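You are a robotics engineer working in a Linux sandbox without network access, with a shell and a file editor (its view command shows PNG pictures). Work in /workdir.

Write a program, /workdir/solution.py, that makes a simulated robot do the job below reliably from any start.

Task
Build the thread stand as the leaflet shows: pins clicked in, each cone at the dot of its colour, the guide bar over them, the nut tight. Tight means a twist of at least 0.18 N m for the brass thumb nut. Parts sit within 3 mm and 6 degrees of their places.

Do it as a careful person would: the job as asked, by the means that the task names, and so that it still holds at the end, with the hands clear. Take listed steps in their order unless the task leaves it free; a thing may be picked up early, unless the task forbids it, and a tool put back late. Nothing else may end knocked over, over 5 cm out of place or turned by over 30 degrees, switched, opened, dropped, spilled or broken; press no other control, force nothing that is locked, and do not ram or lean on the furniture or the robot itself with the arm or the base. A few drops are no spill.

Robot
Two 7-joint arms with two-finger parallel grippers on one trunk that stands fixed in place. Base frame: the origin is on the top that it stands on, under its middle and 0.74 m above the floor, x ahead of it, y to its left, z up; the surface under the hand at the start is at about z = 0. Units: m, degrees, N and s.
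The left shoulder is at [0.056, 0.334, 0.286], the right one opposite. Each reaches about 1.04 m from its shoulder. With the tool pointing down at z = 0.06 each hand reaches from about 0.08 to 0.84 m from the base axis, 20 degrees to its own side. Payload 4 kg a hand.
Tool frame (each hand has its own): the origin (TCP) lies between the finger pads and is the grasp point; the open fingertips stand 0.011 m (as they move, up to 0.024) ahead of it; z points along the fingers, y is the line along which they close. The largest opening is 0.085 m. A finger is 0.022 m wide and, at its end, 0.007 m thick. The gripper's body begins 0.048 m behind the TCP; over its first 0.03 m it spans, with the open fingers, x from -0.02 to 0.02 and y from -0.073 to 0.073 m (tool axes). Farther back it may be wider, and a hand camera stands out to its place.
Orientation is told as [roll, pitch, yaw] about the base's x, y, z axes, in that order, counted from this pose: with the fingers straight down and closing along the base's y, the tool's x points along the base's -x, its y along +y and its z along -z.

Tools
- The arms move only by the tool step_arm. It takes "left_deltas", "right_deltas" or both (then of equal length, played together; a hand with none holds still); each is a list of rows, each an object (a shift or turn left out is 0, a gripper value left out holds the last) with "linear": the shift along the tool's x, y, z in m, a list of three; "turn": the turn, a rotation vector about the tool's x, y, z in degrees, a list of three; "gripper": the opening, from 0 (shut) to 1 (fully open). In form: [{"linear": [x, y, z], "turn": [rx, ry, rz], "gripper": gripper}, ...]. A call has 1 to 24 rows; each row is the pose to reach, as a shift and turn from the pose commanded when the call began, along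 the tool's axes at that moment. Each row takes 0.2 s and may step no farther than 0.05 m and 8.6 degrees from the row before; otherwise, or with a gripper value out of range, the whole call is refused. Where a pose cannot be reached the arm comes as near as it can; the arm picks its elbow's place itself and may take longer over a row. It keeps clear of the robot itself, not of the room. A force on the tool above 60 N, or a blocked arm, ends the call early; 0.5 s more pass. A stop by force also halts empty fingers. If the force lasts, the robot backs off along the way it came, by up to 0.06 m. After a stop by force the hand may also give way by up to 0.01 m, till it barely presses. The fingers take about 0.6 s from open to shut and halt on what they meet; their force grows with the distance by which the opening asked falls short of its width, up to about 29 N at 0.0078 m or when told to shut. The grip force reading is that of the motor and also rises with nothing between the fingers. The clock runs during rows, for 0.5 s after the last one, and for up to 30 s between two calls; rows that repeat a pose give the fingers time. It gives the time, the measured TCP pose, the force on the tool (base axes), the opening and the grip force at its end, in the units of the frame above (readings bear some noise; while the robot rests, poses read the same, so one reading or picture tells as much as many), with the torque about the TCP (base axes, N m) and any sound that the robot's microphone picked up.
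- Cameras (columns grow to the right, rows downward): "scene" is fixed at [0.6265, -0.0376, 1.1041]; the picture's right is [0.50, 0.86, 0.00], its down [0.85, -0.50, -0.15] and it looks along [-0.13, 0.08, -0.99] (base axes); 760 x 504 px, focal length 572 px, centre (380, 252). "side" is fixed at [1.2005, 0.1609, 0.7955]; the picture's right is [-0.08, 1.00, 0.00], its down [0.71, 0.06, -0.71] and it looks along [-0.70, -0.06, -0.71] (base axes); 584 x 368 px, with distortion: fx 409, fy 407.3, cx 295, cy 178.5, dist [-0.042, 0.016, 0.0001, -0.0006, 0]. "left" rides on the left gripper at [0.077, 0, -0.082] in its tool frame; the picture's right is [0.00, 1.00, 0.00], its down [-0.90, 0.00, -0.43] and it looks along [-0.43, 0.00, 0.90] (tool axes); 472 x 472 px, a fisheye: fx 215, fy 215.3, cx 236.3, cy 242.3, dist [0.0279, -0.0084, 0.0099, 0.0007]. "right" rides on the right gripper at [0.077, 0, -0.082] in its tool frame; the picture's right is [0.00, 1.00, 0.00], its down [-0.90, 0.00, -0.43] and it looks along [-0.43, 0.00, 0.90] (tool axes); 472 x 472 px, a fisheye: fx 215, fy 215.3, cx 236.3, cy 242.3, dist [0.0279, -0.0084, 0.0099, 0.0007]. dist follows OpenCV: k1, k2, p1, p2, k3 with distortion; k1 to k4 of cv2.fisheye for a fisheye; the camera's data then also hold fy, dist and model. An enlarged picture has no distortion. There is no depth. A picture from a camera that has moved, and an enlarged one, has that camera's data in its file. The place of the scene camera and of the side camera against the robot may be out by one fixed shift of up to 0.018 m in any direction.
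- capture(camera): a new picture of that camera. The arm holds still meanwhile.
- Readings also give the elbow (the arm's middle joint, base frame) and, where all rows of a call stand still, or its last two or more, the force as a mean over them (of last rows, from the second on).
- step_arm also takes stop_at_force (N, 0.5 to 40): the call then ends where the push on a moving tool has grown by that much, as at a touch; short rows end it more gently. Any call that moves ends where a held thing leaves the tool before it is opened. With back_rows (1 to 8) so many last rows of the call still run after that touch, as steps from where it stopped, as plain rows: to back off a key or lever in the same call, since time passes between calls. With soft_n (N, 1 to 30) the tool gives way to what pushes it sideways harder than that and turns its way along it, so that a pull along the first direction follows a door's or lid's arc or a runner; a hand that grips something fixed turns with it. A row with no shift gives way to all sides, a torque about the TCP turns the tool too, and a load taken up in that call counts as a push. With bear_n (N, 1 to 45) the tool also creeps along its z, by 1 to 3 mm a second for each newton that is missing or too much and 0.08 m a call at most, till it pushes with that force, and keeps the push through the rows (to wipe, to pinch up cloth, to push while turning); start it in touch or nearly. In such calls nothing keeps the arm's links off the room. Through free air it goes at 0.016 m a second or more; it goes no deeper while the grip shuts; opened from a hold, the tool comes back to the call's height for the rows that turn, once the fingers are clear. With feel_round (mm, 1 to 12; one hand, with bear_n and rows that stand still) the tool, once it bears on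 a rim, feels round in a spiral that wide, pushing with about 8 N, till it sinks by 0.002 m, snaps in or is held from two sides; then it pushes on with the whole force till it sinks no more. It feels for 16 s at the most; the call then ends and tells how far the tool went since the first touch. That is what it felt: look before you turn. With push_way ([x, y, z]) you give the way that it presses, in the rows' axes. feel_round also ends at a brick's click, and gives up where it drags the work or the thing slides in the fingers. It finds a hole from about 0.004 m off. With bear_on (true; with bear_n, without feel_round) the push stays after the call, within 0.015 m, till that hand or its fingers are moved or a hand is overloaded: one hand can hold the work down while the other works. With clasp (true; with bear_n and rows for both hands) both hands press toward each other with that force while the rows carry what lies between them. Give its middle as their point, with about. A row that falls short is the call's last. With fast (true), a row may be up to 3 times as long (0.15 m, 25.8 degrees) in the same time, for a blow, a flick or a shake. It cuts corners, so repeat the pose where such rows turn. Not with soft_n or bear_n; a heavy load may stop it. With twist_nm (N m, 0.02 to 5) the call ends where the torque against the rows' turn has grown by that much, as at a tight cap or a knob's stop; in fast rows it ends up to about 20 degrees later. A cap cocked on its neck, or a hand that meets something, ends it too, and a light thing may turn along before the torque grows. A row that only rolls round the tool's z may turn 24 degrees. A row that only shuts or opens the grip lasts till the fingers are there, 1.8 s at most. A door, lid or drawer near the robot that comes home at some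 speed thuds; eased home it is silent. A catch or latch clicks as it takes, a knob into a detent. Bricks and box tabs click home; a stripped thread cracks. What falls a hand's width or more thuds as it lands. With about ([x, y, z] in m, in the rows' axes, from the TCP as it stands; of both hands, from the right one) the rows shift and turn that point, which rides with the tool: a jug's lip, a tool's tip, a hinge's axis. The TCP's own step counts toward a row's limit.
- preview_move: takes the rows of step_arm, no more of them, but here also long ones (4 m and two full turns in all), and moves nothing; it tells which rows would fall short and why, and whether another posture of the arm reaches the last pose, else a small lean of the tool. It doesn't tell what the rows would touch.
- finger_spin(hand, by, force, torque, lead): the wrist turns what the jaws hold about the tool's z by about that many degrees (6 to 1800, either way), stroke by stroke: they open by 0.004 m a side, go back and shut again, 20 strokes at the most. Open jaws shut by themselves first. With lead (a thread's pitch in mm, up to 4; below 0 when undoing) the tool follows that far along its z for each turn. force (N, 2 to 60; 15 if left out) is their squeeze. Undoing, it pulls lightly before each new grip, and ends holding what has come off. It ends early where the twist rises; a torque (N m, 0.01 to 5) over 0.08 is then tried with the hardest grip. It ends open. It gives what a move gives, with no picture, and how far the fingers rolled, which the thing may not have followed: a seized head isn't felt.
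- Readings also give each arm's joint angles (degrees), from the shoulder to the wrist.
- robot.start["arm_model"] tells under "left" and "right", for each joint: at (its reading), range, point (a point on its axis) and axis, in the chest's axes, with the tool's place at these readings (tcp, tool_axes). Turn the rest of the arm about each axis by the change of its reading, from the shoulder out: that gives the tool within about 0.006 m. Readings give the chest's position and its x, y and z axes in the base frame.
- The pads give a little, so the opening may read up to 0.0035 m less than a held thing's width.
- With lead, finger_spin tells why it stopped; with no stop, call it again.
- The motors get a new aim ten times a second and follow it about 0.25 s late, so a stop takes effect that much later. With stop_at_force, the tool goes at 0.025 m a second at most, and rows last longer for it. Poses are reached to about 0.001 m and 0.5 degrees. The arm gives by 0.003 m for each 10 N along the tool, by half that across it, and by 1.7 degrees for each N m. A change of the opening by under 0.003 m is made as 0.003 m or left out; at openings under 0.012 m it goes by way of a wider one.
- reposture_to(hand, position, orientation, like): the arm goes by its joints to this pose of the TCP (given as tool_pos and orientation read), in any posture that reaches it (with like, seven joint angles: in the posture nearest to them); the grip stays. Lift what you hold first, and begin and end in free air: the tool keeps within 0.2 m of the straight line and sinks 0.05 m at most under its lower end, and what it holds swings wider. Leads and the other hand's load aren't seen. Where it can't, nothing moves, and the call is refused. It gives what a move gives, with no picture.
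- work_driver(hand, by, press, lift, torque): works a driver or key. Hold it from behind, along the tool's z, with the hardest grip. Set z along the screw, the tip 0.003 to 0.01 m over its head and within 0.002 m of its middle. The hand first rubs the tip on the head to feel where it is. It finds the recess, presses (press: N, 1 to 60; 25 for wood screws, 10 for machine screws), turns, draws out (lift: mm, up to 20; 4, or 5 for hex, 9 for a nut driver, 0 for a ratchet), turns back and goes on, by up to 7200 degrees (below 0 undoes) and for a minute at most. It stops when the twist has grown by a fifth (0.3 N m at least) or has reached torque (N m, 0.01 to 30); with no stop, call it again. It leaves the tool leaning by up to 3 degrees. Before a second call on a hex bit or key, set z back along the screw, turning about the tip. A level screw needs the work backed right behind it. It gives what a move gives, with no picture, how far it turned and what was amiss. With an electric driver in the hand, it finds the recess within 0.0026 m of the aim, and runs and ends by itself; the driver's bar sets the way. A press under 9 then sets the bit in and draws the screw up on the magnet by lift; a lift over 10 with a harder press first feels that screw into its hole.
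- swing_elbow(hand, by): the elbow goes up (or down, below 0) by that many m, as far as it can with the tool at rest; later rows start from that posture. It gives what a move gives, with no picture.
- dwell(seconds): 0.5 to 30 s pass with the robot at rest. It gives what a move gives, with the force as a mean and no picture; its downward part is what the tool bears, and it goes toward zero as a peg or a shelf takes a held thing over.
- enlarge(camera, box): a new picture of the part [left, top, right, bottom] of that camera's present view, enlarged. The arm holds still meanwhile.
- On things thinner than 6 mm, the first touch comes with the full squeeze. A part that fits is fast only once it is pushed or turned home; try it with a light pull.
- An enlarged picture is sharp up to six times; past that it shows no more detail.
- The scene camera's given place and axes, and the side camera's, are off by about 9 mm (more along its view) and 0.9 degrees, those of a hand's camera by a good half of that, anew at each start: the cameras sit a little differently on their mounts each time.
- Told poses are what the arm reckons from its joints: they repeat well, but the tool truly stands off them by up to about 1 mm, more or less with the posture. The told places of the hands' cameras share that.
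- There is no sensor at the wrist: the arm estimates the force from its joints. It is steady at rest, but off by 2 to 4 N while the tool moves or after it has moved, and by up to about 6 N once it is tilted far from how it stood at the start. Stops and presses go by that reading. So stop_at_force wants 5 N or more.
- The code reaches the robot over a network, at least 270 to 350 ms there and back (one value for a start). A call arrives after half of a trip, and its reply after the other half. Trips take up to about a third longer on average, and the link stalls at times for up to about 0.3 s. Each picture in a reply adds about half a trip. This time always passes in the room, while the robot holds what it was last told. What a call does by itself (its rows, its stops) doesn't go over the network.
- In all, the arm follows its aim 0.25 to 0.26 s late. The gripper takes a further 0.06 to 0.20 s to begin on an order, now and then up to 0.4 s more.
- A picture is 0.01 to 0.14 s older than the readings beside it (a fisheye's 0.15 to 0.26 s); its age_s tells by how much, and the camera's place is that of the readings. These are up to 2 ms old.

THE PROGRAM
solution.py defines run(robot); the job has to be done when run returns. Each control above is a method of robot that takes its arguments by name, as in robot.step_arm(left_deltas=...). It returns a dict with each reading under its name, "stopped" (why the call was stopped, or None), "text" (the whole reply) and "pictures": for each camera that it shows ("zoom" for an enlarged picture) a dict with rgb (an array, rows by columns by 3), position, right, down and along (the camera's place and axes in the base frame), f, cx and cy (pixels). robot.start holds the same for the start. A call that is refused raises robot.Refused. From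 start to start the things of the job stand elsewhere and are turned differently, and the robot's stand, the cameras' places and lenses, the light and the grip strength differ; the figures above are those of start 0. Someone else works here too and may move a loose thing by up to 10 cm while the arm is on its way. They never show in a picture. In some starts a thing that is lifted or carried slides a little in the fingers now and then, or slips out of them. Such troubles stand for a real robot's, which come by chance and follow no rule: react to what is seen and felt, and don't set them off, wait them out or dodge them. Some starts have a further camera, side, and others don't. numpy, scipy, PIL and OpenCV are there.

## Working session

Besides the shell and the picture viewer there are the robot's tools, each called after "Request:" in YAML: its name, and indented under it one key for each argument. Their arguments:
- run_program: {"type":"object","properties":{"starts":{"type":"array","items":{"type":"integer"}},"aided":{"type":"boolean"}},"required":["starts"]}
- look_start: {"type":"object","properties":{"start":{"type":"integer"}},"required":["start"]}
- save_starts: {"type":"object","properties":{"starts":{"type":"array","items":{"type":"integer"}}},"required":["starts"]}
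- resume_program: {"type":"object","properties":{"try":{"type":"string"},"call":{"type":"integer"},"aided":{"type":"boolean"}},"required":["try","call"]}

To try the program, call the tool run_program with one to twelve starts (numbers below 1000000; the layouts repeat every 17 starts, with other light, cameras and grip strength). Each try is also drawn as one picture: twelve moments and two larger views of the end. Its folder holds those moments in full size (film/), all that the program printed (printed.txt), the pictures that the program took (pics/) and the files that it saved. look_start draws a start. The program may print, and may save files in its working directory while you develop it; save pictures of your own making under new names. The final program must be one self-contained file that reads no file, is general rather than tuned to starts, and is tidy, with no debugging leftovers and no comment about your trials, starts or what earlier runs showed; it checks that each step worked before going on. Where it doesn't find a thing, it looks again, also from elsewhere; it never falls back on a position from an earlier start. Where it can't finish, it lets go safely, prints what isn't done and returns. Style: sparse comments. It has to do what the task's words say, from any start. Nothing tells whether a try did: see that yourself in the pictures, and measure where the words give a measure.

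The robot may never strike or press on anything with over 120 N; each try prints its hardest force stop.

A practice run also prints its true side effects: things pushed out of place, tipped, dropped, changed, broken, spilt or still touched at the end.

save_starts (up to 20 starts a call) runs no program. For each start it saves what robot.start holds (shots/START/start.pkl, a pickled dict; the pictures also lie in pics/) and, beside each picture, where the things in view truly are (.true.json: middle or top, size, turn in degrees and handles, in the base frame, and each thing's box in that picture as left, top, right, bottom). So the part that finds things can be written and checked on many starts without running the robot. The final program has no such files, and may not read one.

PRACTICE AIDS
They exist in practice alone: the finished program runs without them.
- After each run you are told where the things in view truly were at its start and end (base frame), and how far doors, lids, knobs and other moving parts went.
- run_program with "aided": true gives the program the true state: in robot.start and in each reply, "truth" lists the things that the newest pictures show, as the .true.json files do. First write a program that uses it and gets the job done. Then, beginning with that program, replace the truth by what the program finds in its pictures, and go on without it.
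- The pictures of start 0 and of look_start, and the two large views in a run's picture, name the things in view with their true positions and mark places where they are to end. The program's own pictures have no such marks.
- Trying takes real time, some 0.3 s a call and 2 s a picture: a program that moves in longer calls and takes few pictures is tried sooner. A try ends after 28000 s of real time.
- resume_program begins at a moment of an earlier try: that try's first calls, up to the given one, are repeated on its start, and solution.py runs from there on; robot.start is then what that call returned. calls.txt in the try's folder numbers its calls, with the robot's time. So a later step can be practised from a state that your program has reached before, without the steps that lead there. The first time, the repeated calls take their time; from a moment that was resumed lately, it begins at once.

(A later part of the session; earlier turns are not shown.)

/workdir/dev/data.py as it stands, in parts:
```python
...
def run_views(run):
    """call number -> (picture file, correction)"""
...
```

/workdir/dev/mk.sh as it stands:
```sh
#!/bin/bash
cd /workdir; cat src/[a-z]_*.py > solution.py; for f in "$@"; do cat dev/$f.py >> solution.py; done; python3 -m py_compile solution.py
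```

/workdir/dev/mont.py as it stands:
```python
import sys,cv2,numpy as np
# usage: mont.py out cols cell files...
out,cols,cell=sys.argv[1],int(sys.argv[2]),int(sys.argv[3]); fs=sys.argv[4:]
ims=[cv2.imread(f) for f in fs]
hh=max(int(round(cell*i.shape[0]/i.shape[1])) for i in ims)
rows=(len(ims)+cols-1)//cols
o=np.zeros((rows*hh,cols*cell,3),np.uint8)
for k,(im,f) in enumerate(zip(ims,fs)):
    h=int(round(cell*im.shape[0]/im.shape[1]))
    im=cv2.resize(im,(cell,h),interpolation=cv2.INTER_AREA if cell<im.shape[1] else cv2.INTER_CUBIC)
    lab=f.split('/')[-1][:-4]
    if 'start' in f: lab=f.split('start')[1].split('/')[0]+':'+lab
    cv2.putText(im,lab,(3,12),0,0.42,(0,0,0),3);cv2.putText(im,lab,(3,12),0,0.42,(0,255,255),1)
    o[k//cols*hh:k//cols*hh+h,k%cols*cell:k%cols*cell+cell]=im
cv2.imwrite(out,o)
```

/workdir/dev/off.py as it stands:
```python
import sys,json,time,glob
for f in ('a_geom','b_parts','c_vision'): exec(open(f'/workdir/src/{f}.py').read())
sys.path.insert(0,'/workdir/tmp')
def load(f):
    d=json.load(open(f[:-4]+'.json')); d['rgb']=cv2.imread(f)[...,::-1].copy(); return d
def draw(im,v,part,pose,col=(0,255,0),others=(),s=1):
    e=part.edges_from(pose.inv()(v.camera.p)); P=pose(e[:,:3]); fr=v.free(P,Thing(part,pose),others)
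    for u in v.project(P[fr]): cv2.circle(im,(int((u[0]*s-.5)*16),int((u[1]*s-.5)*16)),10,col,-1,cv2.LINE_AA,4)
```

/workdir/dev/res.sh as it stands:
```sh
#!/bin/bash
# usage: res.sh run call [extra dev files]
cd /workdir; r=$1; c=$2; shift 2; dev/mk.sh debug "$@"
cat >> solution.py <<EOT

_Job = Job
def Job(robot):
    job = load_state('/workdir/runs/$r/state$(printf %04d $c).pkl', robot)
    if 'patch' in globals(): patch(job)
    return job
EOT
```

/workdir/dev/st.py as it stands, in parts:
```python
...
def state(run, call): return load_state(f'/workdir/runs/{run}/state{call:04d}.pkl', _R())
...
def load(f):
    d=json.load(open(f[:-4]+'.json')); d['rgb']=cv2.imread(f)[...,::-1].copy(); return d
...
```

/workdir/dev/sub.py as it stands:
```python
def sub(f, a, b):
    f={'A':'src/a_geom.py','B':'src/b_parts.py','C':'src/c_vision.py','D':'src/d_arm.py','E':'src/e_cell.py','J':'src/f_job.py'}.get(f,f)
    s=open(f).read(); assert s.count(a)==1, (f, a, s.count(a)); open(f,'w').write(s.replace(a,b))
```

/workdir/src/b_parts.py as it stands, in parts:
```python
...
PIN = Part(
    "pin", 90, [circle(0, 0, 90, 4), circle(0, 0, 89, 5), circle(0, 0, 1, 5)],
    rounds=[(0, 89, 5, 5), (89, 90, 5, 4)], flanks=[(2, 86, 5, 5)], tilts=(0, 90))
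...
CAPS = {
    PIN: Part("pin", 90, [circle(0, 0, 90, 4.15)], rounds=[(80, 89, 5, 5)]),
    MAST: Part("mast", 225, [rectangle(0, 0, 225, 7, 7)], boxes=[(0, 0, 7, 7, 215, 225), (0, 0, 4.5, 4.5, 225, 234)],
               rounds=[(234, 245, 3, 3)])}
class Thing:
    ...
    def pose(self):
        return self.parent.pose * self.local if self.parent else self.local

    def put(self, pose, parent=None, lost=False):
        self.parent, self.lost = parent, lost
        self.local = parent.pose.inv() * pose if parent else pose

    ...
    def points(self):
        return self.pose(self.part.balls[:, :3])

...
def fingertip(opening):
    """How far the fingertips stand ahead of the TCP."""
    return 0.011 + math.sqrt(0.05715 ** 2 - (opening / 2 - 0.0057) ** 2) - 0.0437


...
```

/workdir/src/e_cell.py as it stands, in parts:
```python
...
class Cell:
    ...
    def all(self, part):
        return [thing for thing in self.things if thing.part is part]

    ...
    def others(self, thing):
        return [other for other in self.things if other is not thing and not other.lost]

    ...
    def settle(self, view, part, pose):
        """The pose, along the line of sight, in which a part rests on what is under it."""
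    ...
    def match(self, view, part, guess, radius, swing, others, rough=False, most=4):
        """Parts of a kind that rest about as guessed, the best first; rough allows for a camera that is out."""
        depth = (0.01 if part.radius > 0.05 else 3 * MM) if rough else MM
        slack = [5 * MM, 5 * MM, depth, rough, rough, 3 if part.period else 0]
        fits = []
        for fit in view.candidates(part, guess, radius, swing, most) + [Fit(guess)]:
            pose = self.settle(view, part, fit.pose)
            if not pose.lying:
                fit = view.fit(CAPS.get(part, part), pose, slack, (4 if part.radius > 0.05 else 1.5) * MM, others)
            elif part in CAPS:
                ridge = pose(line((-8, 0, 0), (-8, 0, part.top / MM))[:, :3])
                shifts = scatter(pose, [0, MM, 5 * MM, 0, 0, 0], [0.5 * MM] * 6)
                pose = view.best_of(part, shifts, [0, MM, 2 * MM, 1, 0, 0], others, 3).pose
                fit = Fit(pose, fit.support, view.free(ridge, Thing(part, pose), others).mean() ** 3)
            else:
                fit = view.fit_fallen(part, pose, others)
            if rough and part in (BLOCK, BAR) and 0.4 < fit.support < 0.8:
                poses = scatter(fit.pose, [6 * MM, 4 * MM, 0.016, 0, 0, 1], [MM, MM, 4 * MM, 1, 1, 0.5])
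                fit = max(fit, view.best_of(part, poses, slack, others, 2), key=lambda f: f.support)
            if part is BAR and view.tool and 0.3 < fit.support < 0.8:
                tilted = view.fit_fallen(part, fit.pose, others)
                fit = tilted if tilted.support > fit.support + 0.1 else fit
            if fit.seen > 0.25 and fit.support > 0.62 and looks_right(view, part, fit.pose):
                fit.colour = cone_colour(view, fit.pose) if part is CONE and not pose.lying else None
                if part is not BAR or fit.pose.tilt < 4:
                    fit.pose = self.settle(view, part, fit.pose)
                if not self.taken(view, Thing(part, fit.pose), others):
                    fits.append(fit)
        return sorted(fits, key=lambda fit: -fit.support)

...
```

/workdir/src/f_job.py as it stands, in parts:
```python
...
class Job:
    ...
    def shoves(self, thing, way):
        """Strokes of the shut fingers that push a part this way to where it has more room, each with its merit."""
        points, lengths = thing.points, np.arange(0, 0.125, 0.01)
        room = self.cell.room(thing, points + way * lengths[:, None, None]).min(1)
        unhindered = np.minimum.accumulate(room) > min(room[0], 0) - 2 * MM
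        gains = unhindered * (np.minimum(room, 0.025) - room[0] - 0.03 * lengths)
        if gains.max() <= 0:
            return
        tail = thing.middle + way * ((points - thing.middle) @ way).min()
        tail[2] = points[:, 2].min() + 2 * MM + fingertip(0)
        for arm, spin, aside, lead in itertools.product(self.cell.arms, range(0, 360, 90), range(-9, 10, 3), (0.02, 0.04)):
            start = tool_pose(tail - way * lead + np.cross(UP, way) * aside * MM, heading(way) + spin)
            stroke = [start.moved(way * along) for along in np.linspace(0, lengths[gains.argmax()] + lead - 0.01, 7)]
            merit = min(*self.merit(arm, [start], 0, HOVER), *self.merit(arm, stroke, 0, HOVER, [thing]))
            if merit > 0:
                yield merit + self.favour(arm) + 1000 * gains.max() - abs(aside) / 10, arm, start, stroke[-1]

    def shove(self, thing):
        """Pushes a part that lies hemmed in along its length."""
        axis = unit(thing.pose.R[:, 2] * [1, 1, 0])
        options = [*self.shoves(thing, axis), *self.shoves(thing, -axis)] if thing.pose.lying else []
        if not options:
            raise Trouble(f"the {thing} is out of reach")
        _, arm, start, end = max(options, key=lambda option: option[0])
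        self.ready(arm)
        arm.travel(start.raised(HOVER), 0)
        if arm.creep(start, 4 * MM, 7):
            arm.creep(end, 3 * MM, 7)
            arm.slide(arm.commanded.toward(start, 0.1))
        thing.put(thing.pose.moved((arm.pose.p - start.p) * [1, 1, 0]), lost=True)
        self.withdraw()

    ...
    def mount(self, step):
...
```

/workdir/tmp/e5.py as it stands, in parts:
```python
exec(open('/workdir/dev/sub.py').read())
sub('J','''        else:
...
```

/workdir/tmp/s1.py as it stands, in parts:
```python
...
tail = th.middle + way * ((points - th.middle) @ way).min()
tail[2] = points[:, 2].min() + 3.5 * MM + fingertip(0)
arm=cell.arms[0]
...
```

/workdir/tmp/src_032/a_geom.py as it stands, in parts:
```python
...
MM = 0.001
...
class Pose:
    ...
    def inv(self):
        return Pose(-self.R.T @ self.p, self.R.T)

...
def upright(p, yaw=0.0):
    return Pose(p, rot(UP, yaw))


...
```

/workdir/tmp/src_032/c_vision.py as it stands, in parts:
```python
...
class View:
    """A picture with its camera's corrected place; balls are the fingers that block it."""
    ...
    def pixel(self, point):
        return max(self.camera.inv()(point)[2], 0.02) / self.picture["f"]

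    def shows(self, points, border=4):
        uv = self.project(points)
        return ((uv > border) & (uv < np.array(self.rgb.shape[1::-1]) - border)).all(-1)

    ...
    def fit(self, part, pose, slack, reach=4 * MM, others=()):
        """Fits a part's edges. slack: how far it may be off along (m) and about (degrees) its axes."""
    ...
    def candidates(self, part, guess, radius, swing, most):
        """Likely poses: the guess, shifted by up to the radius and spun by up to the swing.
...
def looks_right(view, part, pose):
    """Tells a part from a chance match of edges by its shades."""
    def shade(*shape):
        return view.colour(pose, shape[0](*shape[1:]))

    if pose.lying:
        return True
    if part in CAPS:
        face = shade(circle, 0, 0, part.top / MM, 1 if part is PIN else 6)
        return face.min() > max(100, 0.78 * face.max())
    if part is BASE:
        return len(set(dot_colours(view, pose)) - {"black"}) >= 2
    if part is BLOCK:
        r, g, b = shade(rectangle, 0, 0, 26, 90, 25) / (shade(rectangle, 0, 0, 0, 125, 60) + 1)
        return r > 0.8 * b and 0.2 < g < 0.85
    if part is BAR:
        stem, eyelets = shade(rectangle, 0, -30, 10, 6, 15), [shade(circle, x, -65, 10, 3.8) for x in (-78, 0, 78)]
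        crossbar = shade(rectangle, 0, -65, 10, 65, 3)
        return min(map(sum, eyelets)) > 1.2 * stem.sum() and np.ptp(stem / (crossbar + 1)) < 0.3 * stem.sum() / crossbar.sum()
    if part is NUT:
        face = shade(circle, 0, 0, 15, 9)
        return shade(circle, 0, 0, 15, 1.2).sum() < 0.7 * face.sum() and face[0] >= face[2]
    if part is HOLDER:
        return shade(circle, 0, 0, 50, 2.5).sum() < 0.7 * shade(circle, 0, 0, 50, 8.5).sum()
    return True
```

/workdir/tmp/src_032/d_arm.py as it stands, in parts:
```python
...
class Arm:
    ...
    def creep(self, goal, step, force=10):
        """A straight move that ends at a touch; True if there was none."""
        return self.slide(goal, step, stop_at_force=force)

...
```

View /workdir/tmp/m.png

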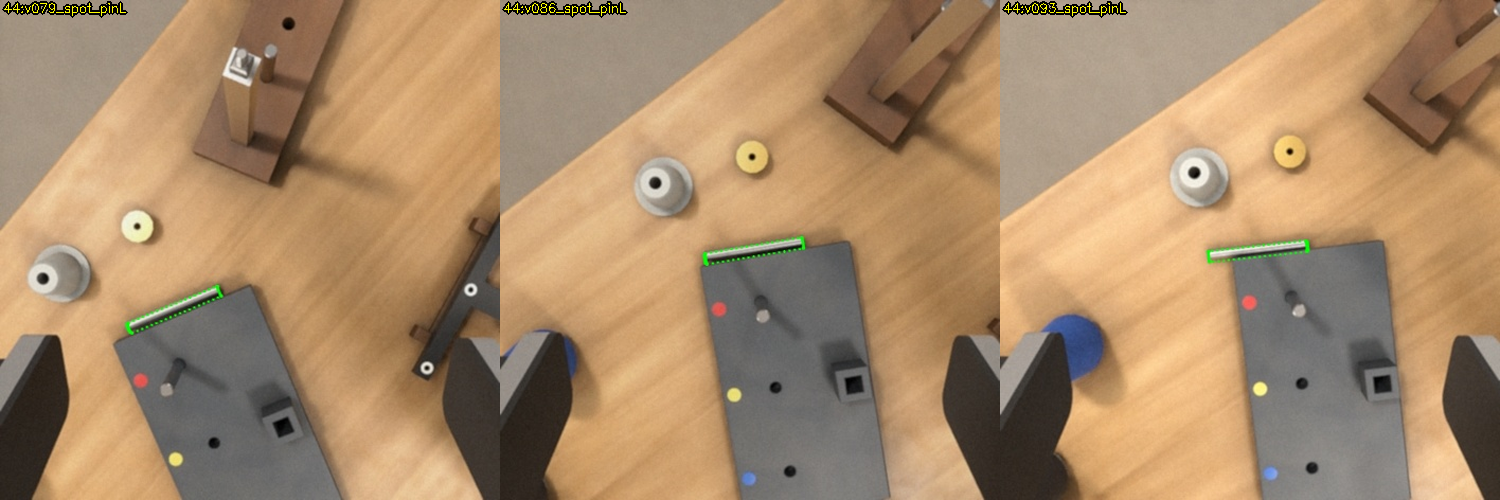

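```bash
cd /workdir && python3 - <<'EOF'
exec(open('dev/sub.py').read())
sub('J','tail[2] = points[:, 2].min() + 2 * MM + fingertip(0)','tail[2] = points[:, 2].min() + 3.5 * MM + fingertip(0)')
sub('J','''        for arm, spin, aside, lead in itertools.product(self.cell.arms, range(0, 360, 90), range(-9, 10, 3), (0.02, 0.04)):''',
'''        sides = [*itertools.product((0, 180), range(-9, 10, 3)), *itertools.product((90, 270), range(-12, 13, 3))]
        for arm, (spin, aside), lead in itertools.product(self.cell.arms, sides, (0.02, 0.04)):''')
sub('J','''        if arm.creep(start, 4 * MM, 7):
            arm.creep(end, 3 * MM, 7)''','''        if arm.creep(start, 4 * MM, 7):
            arm.creep(end, 3 * MM)''')
EOF
dev/res.sh 032_start44 77
```

```text
(no output)
```

Request:
resume_program:
  try: "032_start44"
  call: 77

```text
start 44: the program ran to its end; ended at 1155 s after 368 calls; force stops 0; side effects: none; picture: runs/034_start44/film.png
truly, at the start (base frame, m): thread stand base middle [0.374, 0.206, 0.024], turned 108.0 degrees; cone holder middle [0.687, 0.266, 0.025], turned -63.0 degrees; red thread cone middle [0.688, 0.479, 0.053], turned -152.0 degrees; cone holder middle [0.518, 0.05, 0.025], turned -36.0 degrees; yellow thread cone middle [0.529, 0.409, 0.053], turned -102.0 degrees; cone holder middle [0.789, 0.45, 0.025], turned -36.0 degrees; blue thread cone middle [0.602, 0.221, 0.053], turned 62.0 degrees; square mast middle [0.345, -0.056, 0.127], turned 63.0 degrees; thread guide bar middle [0.129, 0.11, 0.019], turned 58.0 degrees; spool pin middle [0.277, -0.187, 0.051], turned 63.0 degrees; spool pin middle [0.299, -0.145, 0.051], turned 63.0 degrees; spool pin middle [0.321, -0.103, 0.051], turned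 63.0 degrees; brass thumb nut middle [0.444, 0.014, 0.008], turned 25.0 degrees; black thread cone middle [0.612, 0.35, 0.053], turned 45.0 degrees; thread stand leaflet middle [0.339, 0.557, 0.133], turned 42.0 degrees; pin block middle [0.312, -0.12, 0.013], turned 63.0 degrees
truly, at the end (base frame, m): thread stand base middle [0.374, 0.206, 0.024], turned 108.0 degrees; cone holder middle [0.368, 0.285, 0.045], turned -54.0 degrees; red thread cone middle [0.417, 0.138, 0.078], turned 76.0 degrees; cone holder middle [0.417, 0.137, 0.045], turned -128.0 degrees; yellow thread cone middle [0.393, 0.211, 0.078], turned -34.0 degrees; cone holder middle [0.392, 0.212, 0.045], turned 74.0 degrees; blue thread cone middle [0.368, 0.286, 0.078], turned 131.0 degrees; square mast middle [0.331, 0.191, 0.143], turned -162.0 degrees; thread guide bar middle [0.36, 0.201, 0.25], turned 108.0 degrees; spool pin middle [0.417, 0.138, 0.051], turned -132.0 degrees; spool pin middle [0.392, 0.212, 0.052], turned 148.0 degrees; spool pin middle [0.367, 0.286, 0.051], turned -152.0 degrees; brass thumb nut middle [0.331, 0.192, 0.262], turned -160.0 degrees; thread stand leaflet middle [0.339, 0.557, 0.133], turned 42.0 degrees
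Trouble with the pin: the pin is nowhere to be seen.
Trouble with the guide bar: the guide bar slipped out of the fingers.
```

```bash
cd /workdir && grep -v "^  c .*step_arm" runs/034_start44/log.txt | cut -c1-160 | head -120; grep -n "FORCE" runs/034_start44/log.txt | head -5 | cut -c1-220
```

```text
77 182s == mount pin
77 182s -> seek pin 
79 186s     finds best_of pin [0.06 0.06 0.03] [-2.27 -1.67 -0.  ] sup 0.1 seen 1.0
79 186s     finds best_of pin [0. 0. 0.] [0. 0. 0.] sup 0.0 seen 0.0
79 186s     spot pin  nothing
79 186s     spot pin lying nothing
81 194s     finds best_of pin [ 0.04 -0.01 -0.  ] [-4.5   2.27 -0.  ] sup 0.3 seen 1.0
81 194s     finds best_of pin [0. 0. 0.] [0. 0. 0.] sup 0.0 seen 0.0
81 194s     spot pin [351.34  40.68   0.  ] tilt 0 dz -0.0 sup 0.85 seen 1.0 
81 194s     spot pin lying nothing
81 194s   at pin [351.34  40.68   0.  ] 0 tilt 0
81 194s   plan left [-220.  -12.    0.] hold [-220.  -12.    0.] [ 0.  0. 68.] [351.34  40.68   0.  ]
83 203s     refind pin  nothing
83 203s -> seek pin
85 207s     spot pin [350.52  40.14   0.  ] tilt 0 dz -0.0 sup 0.7 seen 1.0 
85 207s     spot pin [350.57  40.17   0.  ] tilt 0 dz 0.0 sup 0.7 seen 1.0 
85 207s     spot pin lying nothing
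87 216s     spot pin [350.62  38.98   0.  ] tilt 0 dz 0.0 sup 0.75 seen 1.0 
87 216s     spot pin [351.47  40.83   0.  ] tilt 0 dz -0.0 sup 0.65 seen 1.0 
87 216s     spot pin lying nothing
87 216s   at pin [350.62  38.98   0.  ] 0 tilt 0
87 216s   plan left [-180.  -12.    0.] hold [-180.  -12.    0.] [ 0.  0. 68.] [350.62  38.98   0.  ]
  c 89 swing_elb l 0 {'by': 0.3} [0.3502, 0.0393, 0.1483] [-0.1, -12.1, -179.9] F [0.9, -2.3, -0.7] Tz -0.04 o 0.032 0 q 32 31 -11 98 -2 60 -40 ['left hand out 
91 228s     refind pin  nothing
91 228s -> seek pin
93 233s     spot pin [350.52  40.14   0.  ] tilt 0 dz 0.1 sup 0.9 seen 1.0 
93 233s     spot pin [350.    40.04   0.  ] tilt 0 dz 0.1 sup 0.8 seen 1.0 
93 233s     spot pin lying nothing
95 242s     spot pin [351.45  38.96   0.  ] tilt 0 dz 0.0 sup 0.65 seen 1.0 
95 242s     spot pin lying nothing
  c 97 swing_elb l 0 {'by': 0.3} [0.3374, 0.0384, 0.4201] [0.0, -0.1, -175.2] F [1.3, -2.8, -0.8] Tz -0.1 o 0.0853 0 q 30 14 -22 71 5 96 -56 ['left hand out of 
  c 99 reposture l 0  [0.2891, 0.6577, 0.4398] [0.1, -0.1, -124.8] F [1.1, -0.4, 0.2] Tz 0.03 o 0.0853 0 q -52 12 4 68 -1 100 1 
100 257s     spot pin [390.29 429.71   0.  ] tilt 0 dz 0.1 sup 0.65 seen 1.0 
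101 257s     spot pin  nothing
102 257s     spot pin [528.59 606.22   0.  ] tilt 0 dz 0.2 sup 0.8 seen 1.0 
103 257s     spot pin [390.18 429.92   0.  ] tilt 0 dz 0.0 sup 0.7 seen 1.0 
104 257s     spot pin  nothing
105 257s     spot pin [472.37 663.61   0.  ] tilt 0 dz 0.0 sup 0.75 seen 1.0 
105 257s     spot pin [430.87 625.74   0.  ] tilt 0 dz 0.0 sup 0.7 seen 1.0 
105 257s     spot pin [419.92 619.4    0.  ] tilt 0 dz -0.1 sup 0.7 seen 1.0 
105 257s     spot pin [465.56 653.79   0.  ] tilt 0 dz 0.1 sup 0.7 seen 1.0 
106 257s     spot pin  nothing
109 272s     spot pin  nothing
109 272s     spot pin lying nothing
111 279s     spot pin  nothing
111 279s     spot pin [360.4 452.1   5. ] tilt 90 dz -0.0 sup 0.69 seen 1.0 
113 286s     spot pin [364.59 619.37   0.  ] tilt 0 dz 0.0 sup 0.65 seen 1.0 
113 286s     spot pin [282.5  382.21   5.  ] tilt 90 dz -0.0 sup 0.68 seen 1.0 
115 294s     spot pin [584.31 605.87   0.  ] tilt 0 dz -0.1 sup 0.65 seen 1.0 
115 294s     spot pin lying nothing
117 302s     spot pin  nothing
117 302s     spot pin lying nothing
119 310s     spot pin  nothing
119 310s     spot pin lying nothing
  c 121 swing_elb l 0 {'by': 0.3} [0.306, -0.1877, 0.3851] [0.0, 22.0, 64.6] F [0.7, -1.1, 1.6] Tz -0.15 o 0.0853 0 q 41 30 -27 59 -5 80 53 ['left hand out of r
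123 319s     spot pin  nothing
123 319s     spot pin lying nothing
125 326s     spot pin [349.87  38.87   0.  ] tilt 0 dz -0.2 sup 0.8 seen 1.0 
125 326s     spot pin lying nothing
125 326s !! TROUBLE in seek the pin is nowhere to be seen
125 326s -> recover pin
127 333s   plan left [-140.  -12.    0.] hold [-140.  -12.    0.] [ 0.  0. 68.] [350.62  38.98   0.  ]
130 341s     refind pin  nothing
130 341s -> seek pin
132 348s     spot pin [349.95  40.19   0.  ] tilt 0 dz 0.1 sup 0.7 seen 1.0 
132 348s     spot pin lying nothing
134 357s     spot pin [351.41  40.75   0.  ] tilt 0 dz 0.0 sup 0.9 seen 1.0 
134 357s     spot pin lying nothing
134 357s   at pin [351.41  40.75   0.  ] 0 tilt 0
134 357s   plan left [20.  0.  0.] hold [20.  0.  0.] [ 0.  0. 68.] [351.41  40.75   0.  ]
  c 137 swing_elb l 0 {'by': 0.3} [0.3517, 0.0408, 0.1479] [-0.2, 0.2, 20.2] F [0.6, -1.2, -1.3] Tz -0.06 o 0.032 0 q 30 27 -20 106 12 49 104 ['left hand out of
139 373s     refind pin [-1.03 -0.37  0.  ] tilt 0 dz -0.0 sup 0.8 seen 1.0 
142 378s     fetch fit pin [-0.12 -0.58 -0.27] [ 0.03 -0.26  0.  ] sup 0.89 seen 0.9
147 391s     gauge fit pin [-0.05  0.05 -0.16] [0.39 0.1  0.  ] sup 0.83 seen 0.8
147 391s     gauge best_of pin [-0.05  0.05 -0.16] [0.39 0.1  0.  ] sup 0.83 seen 0.8
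148 391s     fit_base fit base [0.54 0.35 0.19] [-0.   -0.   -0.01] sup 0.91 seen 0.88
153 401s   entered [-0.38 -0.06  1.11] 0.2 F [-0.3 -0.9  9. ]
157 406s     seen_in_seat best_of pin [ 0.12 -0.13  0.84] [-0.12  0.27 -0.  ] sup 0.87 seen 0.7
157 406s == mount pin
157 406s   plan left [ 63. -25.   0.] hold [  0. -25.   0.] [ 0.  0. 68.] [ 321.82 -104.21    6.  ]
160 414s     refind pin block [-0.55 -0.7   0.  ] tilt 0 dz -0.1 sup 0.95 seen 0.74 
161 414s     sight best_of pin [ 0.54  0.64 -0.04] [-0.5   0.19  0.  ] sup 0.94 seen 0.68
164 419s     fetch fit pin [0.11 0.01 0.06] [-0.08 -0.04  0.  ] sup 0.7 seen 0.6
  c 169 swing_elb l 0 {'by': 0.3} [0.358, 0.28, 0.1272] [0.0, -24.9, -151.6] F [0.6, -1.5, -0.5] Tz -0.13 o 0.0101 40 q 15 31 24 111 -22 66 -6 ['left hand out o
171 436s     gauge fit pin [-0.6  -0.11 -0.3 ] [-0.15  0.5  -0.  ] sup 0.63 seen 0.75
171 436s     gauge best_of pin [5.85 3.32 7.62] [ 4.44 -7.92  0.02] sup 0.48 seen 0.82
171 436s     gauge best_of pin [4.41 3.02 6.45] [  6.21 -10.06   0.08] sup 0.57 seen 0.81
172 436s     fit_base fit base [-1.27 -0.14  0.2 ] [ 0.   -0.   -0.04] sup 0.98 seen 0.87
182 452s     gauge fit pin [-0.32 -0.14 -0.11] [-0.16  0.14 -0.  ] sup 0.72 seen 0.75
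182 452s     gauge best_of pin [-0.7  -0.35 -0.72] [ 0.41 -0.78  0.01] sup 0.79 seen 0.72
186 459s   entered [-0.66  0.37  2.14] 0.1 F [ 1.3 -1.4 -1.1]
187 459s     fit_base fit base [-0.2  -0.22  0.15] [-0.   -0.    0.02] sup 0.99 seen 0.68
192 466s     seen_in_seat best_of pin [-0.04  0.05 -0.15] [ 0.09  0.06 -0.  ] sup 0.91 seen 0.72
192 466s == mount cone holder
192 466s   plan left [-240.    0.    0.] hold [-240.    0.    0.] [ 0.  0. 38.] [520.14  50.18   0.  ]
194 472s     refind cone holder [-0.8  -0.35  0.  ] tilt 0 dz -0.2 sup 0.88 seen 0.61 
197 477s     fetch fit cone holder [-0.03  0.04  0.04] [ 0.02  0.06 -0.  ] sup 0.97 seen 0.54
201 486s     gauge fit cone holder [ 0.84  0.21 -0.54] [-0.18 -0.1   0.  ] sup 0.83 seen 0.67
201 486s     gauge best_of cone holder [ 0.91  0.26 -0.79] [-0.26  0.05 -0.  ] sup 0.81 seen 0.66
202 486s     fit_base fit base [ 1.13  0.27 -0.  ] [ 0.   -0.    0.08] sup 0.78 seen 0.76
203 486s     survey_host best_of pin [ 0. -0. -0.] [ 0.14  0.09 -0.  ] sup 0.96 seen 0.67
208 501s   entered [ 0.28 -0.38 -0.26] 0.1 F [0.5 0.4 3.9]
209 501s     fit_base fit base [ 0.23 -0.47 -0.34] [ 0.   -0.   -0.04] sup 0.99 seen 0.45
212 504s     seen_in_seat best_of cone holder [ 0.25 -0.42  0.84] [ 0.22 -0.49  0.  ] sup 0.81 seen 0.68
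212 504s == mount cone holder
212 504s   plan left [ 40. -12.   0.] hold [ 40. -12.   0.] [ 0.  0. 38.] [789.6  450.35   0.  ]
214 510s     refind cone holder [ 0.66 -0.21  0.  ] tilt 0 dz -0.1 sup 0.77 seen 0.78 
217 515s     fetch fit cone holder [ 0.31  0.44 -0.13] [ 0.15 -0.12 -0.  ] sup 0.92 seen 0.78
222 527s     gauge fit cone holder [0.11 0.36 0.2 ] [0.35 0.1  0.  ] sup 0.75 seen 0.72
222 527s     gauge best_of cone holder [0.11 0.36 0.2 ] [0.35 0.1  0.  ] sup 0.75 seen 0.72
223 527s     fit_base fit base [-0.39  0.05 -0.11] [-0.   -0.   -0.04] sup 0.87 seen 0.7
224 527s     survey_host best_of pin [-0.01 -0.01  0.  ] [-0.34 -0.19  0.  ] sup 0.99 seen 0.69
229 541s   entered [-0.43  0.41 -0.2 ] 0.2 F [ 2.3 -1.6  0.8]
230 541s     fit_base fit base [-0.49  0.18  0.03] [-0.   -0.   -0.01] sup 0.89 seen 0.47
233 545s     seen_in_seat best_of cone holder [ 0.34 -0.06  0.44] [-0.02  0.25 -0.  ] sup 0.86 seen 0.69
233 545s == mount cone holder
233 545s   plan left [20.  0.  0.] hold [20.  0.  0.] [ 0.  0. 38.] [532.39  21.22   0.  ]
  c 235 swing_elb l 0 {'by': 0.3} [0.5325, 0.0211, 0.1184] [-0.2, 0.2, 20.2] F [0.2, -1.6, -0.7] Tz -0.06 o 0.058 0 q 23 46 -18 76 15 61 116 ['left hand out of 
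237 554s     refind cone holder  nothing
237 554s -> seek cone holder
148:  c 179 step_arm l 6 {'stop_at_force': 9} [0.3687, 0.286, 0.0864] [0.2, -24.7, -151.7] F [0.2, -0.4, -0.2] Tz -0.13 o 0.0101 40 q 13 37 22 111 -25 61 -3 ['stopped in row 6 (left hand): FORCE']
156:  c 186 step_arm l 3 {'stop_at_force': 10} [0.368, 0.2858, 0.076] [-0.1, -24.3, -151.5] F [1.3, -1.4, -1.1] Tz 0.0 o 0.0101 40 q 13 38 22 111 -25 59 -3 ['stopped in row 3 (left hand): FORCE']
352:  c 349 step_arm l 6 {'stop_at_force': 9} [0.333, 0.1899, 0.2555] [-0.4, 0.2, -161.4] F [1.6, -2.0, 0.2] Tz 0.01 o 0.014 40 q 38 3 11 113 0 64 -45 ['stopped in row 6 (left hand): FORCE']
```

```bash
cd /workdir && cd runs/034_start44 && ls v08* v09* v13* | tr '\n' ' '; python3 ../../dev/mont.py ../../tmp/m.png 3 480 v083_refind_pin.jpg v091_refind_pin.jpg v130_refind_pin.jpg v139_refind_pin.jpg v081_spot_pin.jpg v093_spot_pin.jpg
```

```text
v081_finds_bes_pin.jpg v081_spot_pin.jpg v083_refind_pin.jpg v085_spot_pin.jpg v087_spot_pin.jpg v091_refind_pin.jpg v093_spot_pin.jpg v095_spot_pin.jpg v130_refind_pin.jpg v132_spot_pin.jpg v134_spot_pin.jpg v139_refind_pin.jpg 
```

View /workdir/tmp/m.png

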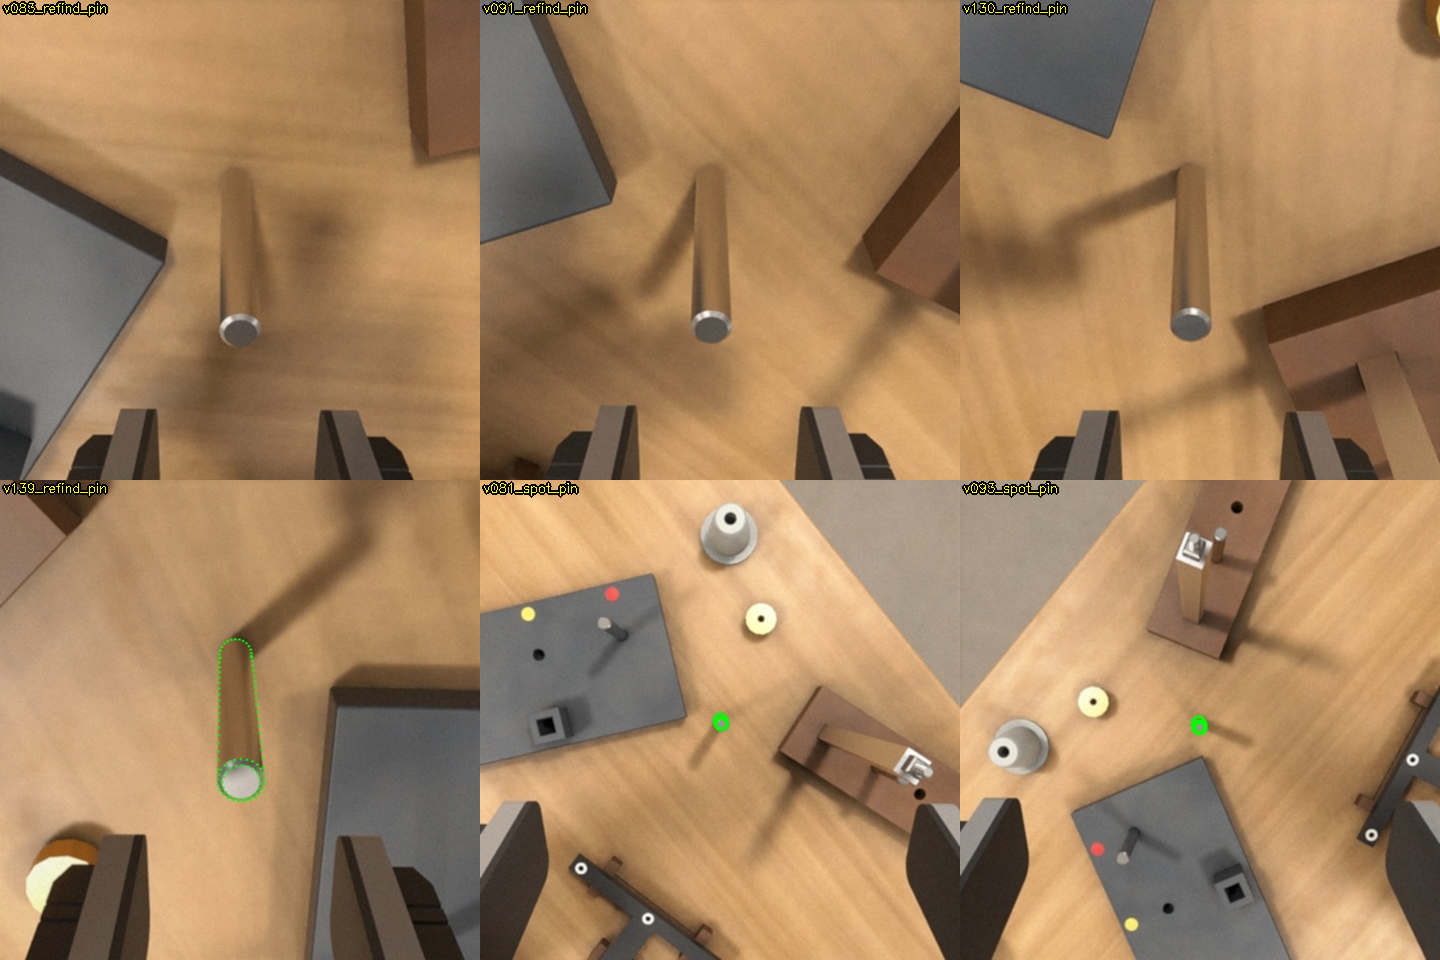

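```bash
cd /workdir && python3 - <<'EOF'
import cv2,numpy as np
for f,(u,v) in (('v083',(240,330)),('v091',(231,327)),('v130',(230,325))):
    im=cv2.imread(f'runs/034_start44/{f}_refind_pin.jpg'); s=im.shape[0]/480
    print(im.shape, im[int(v*s)-2:int(v*s)+3,int(u*s)-2:int(u*s)+3].mean((0,1)))
exec(open('dev/sub.py').read())
sub('C','''        face = shade(circle, 0, 0, part.top / MM, 1 if part is PIN else 6)
        return face.min() > max(100, 0.78 * face.max())''','''        face = shade(circle, 0, 0, part.top / MM, 1 if part is PIN else 6)
        close = view.pixel(pose([0, 0, part.top])) < 0.5 * MM
        return face.min() > max(45 if close else 100, 0.78 * face.max())''')
EOF
cat > tmp/s2.py <<'EOF'
exec(open('dev/st.py').read())
import inspect
job=state('034_start44',77); cell=job.cell; th=job.steps[0].thing
print([k for k in run_views.__code__.co_varnames[:run_views.__code__.co_argcount]])
print(open('dev/data.py').read()[-1800:])
EOF
python3 tmp/s2.py; ls runs/034_start44/pics | head -20 | tr '\n' ' '
```

```text
(472, 472, 3) [69.36 76.56 85.16]
(472, 472, 3) [75.56 83.4  90.48]
(472, 472, 3) [84.2  87.   91.36]
['run']
exec(open('/workdir/dev/off.py').read())
import re,os
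np.set_printoptions(precision=2, suppress=True, linewidth=200)
def run_views(run):
    """call number -> (picture file, correction)"""
    log=open(f'/workdir/runs/{run}/log.txt').read()
    cal=[(int(m[1]),np.r_[np.array(m[2].split(),float)*MM,np.radians(np.array(m[3].split(),float))]) for m in re.finditer(r'(\d+) \d+s +calibrated \[(.*?)\] \[(.*?)\]',log)]
    nums=[int(re.findall(r'\d+',l)[0]) for l in open(f'/workdir/runs/{run}/calls.txt') if 'enlarge' in l]
    pics=sorted(glob.glob(f'/workdir/runs/{run}/pics/*_zoom.png'))
    moves=[(int(m[1]),m[2],Pose(eval(m[3]),Rotation.from_euler('xyz',eval(m[4]),degrees=True).as_matrix()@TOOL_DOWN),float(m[5])) for m in re.finditer(r'  c (\d+) \S+ (.) .*?(\[[-\d., e]+\]) (\[[-\d., e]+\]) F .*? o (\S+)',log)]
    out={}
    for n,p in zip(nums,pics):
        if json.load(open(p[:-4]+'.json'))['position'][2]>0.9: out[n]=(p,np.zeros(6),'scene',None,0); continue
        _,h,tool,o=[m for m in moves if m[0]<n][-1]
        out[n]=(p,cal[min(len(cal)-1,h=='r')][1],h,tool,o)
    return log,out
def truth(start):
    return json.load(open(f'/workdir/shots/{start}/pics/000_scene.true.json'))['things']
def mkview(entry):
    p,corr,c,tool,o=entry; balls=()
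    if tool:
        balls=hand_balls(min(o,0.085)); balls=balls[balls[:,2]>-0.08]; balls[:,:3]=tool(balls[:,:3])
    v=View(load(p),corr,balls); v.tool=tool
    return v

104_zoom.json 104_zoom.png 106_zoom.json 106_zoom.png 109_zoom.json 109_zoom.png 111_zoom.json 111_zoom.png 114_zoom.json 114_zoom.png 119_zoom.json 119_zoom.png 121_zoom.json 121_zoom.png 124_zoom.json 124_zoom.png 130_zoom.json 130_zoom.png 131_zoom.json 131_zoom.png 
```

```bash
cd /workdir && python3 - <<'EOF'
exec(open('dev/sub.py').read())
sub('C','''        close = view.pixel(pose([0, 0, part.top])) < 0.5 * MM
        return face.min() > max(45 if close else 100, 0.78 * face.max())''','''        light, grey = (45, 0.68) if view.pixel(pose([0, 0, part.top])) < 0.5 * MM else (100, 0.78)
        return face.min() > max(light, grey * face.max())''')
EOF
cat > tmp/s2.py <<'EOF'
exec(open('dev/st.py').read())
job=state('034_start44',77); cell=job.cell; th=job.steps[0].thing; arm=cell.arms[0]
pics=sorted(glob.glob('runs/034_start44/pics/*_zoom.png'))
th.put(upright([.351,.040,0]))
for p in pics[:40]:
    d=load(p); v=View(d,arm.correction); v.tool=v.told*arm.mount.inv()
    px=v.pixel(th.pose([0,0,.09]))
    if px<0.6*MM and v.shows(th.points).all():
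        f=cell.match(v,PIN,th.pose,0.03,8,cell.others(th))
        print(p[-12:],round(px/MM,2),[(x.pose.p/MM,round(x.support,2)) for x in f])
EOF
python3 tmp/s2.py; dev/mk.sh debug
```

```text
109_zoom.png 0.24 [(array([349.99,  40.87,   0.  ]), np.float64(0.75))]
119_zoom.png 0.24 [(array([349.42,  40.43,   0.  ]), np.float64(0.7))]
165_zoom.png 0.24 [(array([349.49,  40.33,   0.  ]), np.float64(0.75))]
175_zoom.png 0.21 [(array([350.02,  40.05,   0.  ]), np.float64(0.65))]
178_zoom.png 0.16 [(array([349.72,  39.61,   0.  ]), np.float64(0.95)), (array([349.7 ,  39.58,   0.  ]), np.float64(0.9))]
202_zoom.png 0.46 []
```

```bash
cd /workdir && cat > tmp/s2.py <<'EOF'
exec(open('dev/st.py').read())
job=state('034_start44',77); cell=job.cell; th=job.steps[0].thing; arm=cell.arms[0]
pics=sorted(glob.glob('runs/034_start44/pics/*_zoom.png'))
th.put(upright([.351,.040,0]))
for p in pics[:40]:
    d=load(p); v=View(d,arm.correction); v.tool=v.told*arm.mount.inv()
    px=v.pixel(th.pose([0,0,.09]))
    if px<0.4*MM and v.shows(th.points).all():
        for c in v.candidates(PIN,th.pose,0.03,8,4):
            pose=cell.settle(v,PIN,c.pose)
            print(p[-12:],pose.p/MM,[(f.pose.p/MM,round(f.support,2)) for f in (v.fit(s,pose,[5*MM,5*MM,MM,0,0,0],1.5*MM,cell.others(th)) for s in (PIN,CAPS[PIN]))])
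EOF
python3 tmp/s2.py
```

```text
109_zoom.png [349.8  40.8   0. ] [(array([349.74,  40.67,  -0.32]), np.float64(0.71)), (array([349.98,  40.88,  -0.02]), np.float64(0.75))]
119_zoom.png [349.4  40.4   0. ] [(array([349.48,  40.45,  -0.35]), np.float64(0.79)), (array([349.4 ,  40.43,  -0.03]), np.float64(0.7))]
165_zoom.png [349.8  40.4   0. ] [(array([349.73,  40.28,  -0.21]), np.float64(0.73)), (array([349.45,  40.3 ,  -0.08]), np.float64(0.75))]
165_zoom.png [359.  30.   0.] [(array([359.2 ,  30.11,   0.01]), np.float64(0.21)), (array([358.66,  30.11,   0.02]), np.float64(0.45))]
165_zoom.png [365.8  63.6   0. ] [(array([365.72,  63.74,   0.02]), np.float64(0.21)), (array([365.59,  63.54,   0.01]), np.float64(0.35))]
175_zoom.png [350.2  40.4   0. ] [(array([350.47,  40.25,  -0.48]), np.float64(0.91)), (array([350.05,  40.08,  -0.09]), np.float64(0.6))]
178_zoom.png [349.4  39.6   0. ] [(array([350.45,  39.94,  -0.79]), np.float64(0.9)), (array([349.84,  39.66,  -0.12]), np.float64(0.95))]
178_zoom.png [369.4  62.    0. ] [(array([369.65,  61.3 ,   0.11]), np.float64(0.21)), (array([369.65,  62.32,  -0.19]), np.float64(0.35))]
```

```bash
cd /workdir && python3 - <<'EOF'
exec(open('dev/sub.py').read())
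sub('E','''                fit = view.fit(CAPS.get(part, part), pose, slack, (4 if part.radius > 0.05 else 1.5) * MM, others)
''','''                shapes = [CAPS.get(part, part)] + [part] * (part in CAPS and not rough)
                reach = (4 if part.radius > 0.05 else 1.5) * MM
                fit = max((view.fit(shape, pose, slack, reach, others) for shape in shapes), key=lambda f: f.support)
''')
EOF
dev/res.sh 032_start44 81
```

```text
(no output)
```

Request:
resume_program:
  try: "032_start44"
  call: 81

```text
start 44: the program ran to its end; ended at 1018 s after 326 calls; force stops 0; side effects: none; picture: runs/035_start44/film.png
truly, at the start (base frame, m): thread stand base middle [0.374, 0.206, 0.024], turned 108.0 degrees; cone holder middle [0.687, 0.266, 0.025], turned -63.0 degrees; red thread cone middle [0.688, 0.479, 0.053], turned -152.0 degrees; cone holder middle [0.518, 0.05, 0.025], turned -36.0 degrees; yellow thread cone middle [0.529, 0.409, 0.053], turned -102.0 degrees; cone holder middle [0.789, 0.45, 0.025], turned -36.0 degrees; blue thread cone middle [0.602, 0.221, 0.053], turned 62.0 degrees; square mast middle [0.345, -0.056, 0.127], turned 63.0 degrees; thread guide bar middle [0.129, 0.11, 0.019], turned 58.0 degrees; spool pin middle [0.277, -0.187, 0.051], turned 63.0 degrees; spool pin middle [0.299, -0.145, 0.051], turned 63.0 degrees; spool pin middle [0.321, -0.103, 0.051], turned 63.0 degrees; brass thumb nut middle [0.444, 0.014, 0.008], turned 25.0 degrees; black thread cone middle [0.612, 0.35, 0.053], turned 45.0 degrees; thread stand leaflet middle [0.339, 0.557, 0.133], turned 42.0 degrees; pin block middle [0.312, -0.12, 0.013], turned 63.0 degrees
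truly, at the end (base frame, m): thread stand base middle [0.374, 0.206, 0.024], turned 108.0 degrees; cone holder middle [0.368, 0.286, 0.045], turned -55.0 degrees; red thread cone middle [0.417, 0.137, 0.078], turned 176.0 degrees; cone holder middle [0.417, 0.137, 0.045], turned -128.0 degrees; yellow thread cone middle [0.393, 0.212, 0.078], turned 106.0 degrees; cone holder middle [0.393, 0.212, 0.045], turned 73.0 degrees; blue thread cone middle [0.368, 0.286, 0.078], turned 130.0 degrees; square mast middle [0.331, 0.191, 0.143], turned -162.0 degrees; thread guide bar middle [0.36, 0.2, 0.25], turned 107.0 degrees; spool pin middle [0.417, 0.138, 0.051], turned -132.0 degrees; spool pin middle [0.392, 0.212, 0.051], turned -54.0 degrees; spool pin middle [0.367, 0.286, 0.051], turned -152.0 degrees; brass thumb nut middle [0.332, 0.191, 0.262], turned -160.0 degrees; thread stand leaflet middle [0.339, 0.557, 0.133], turned 42.0 degrees
```

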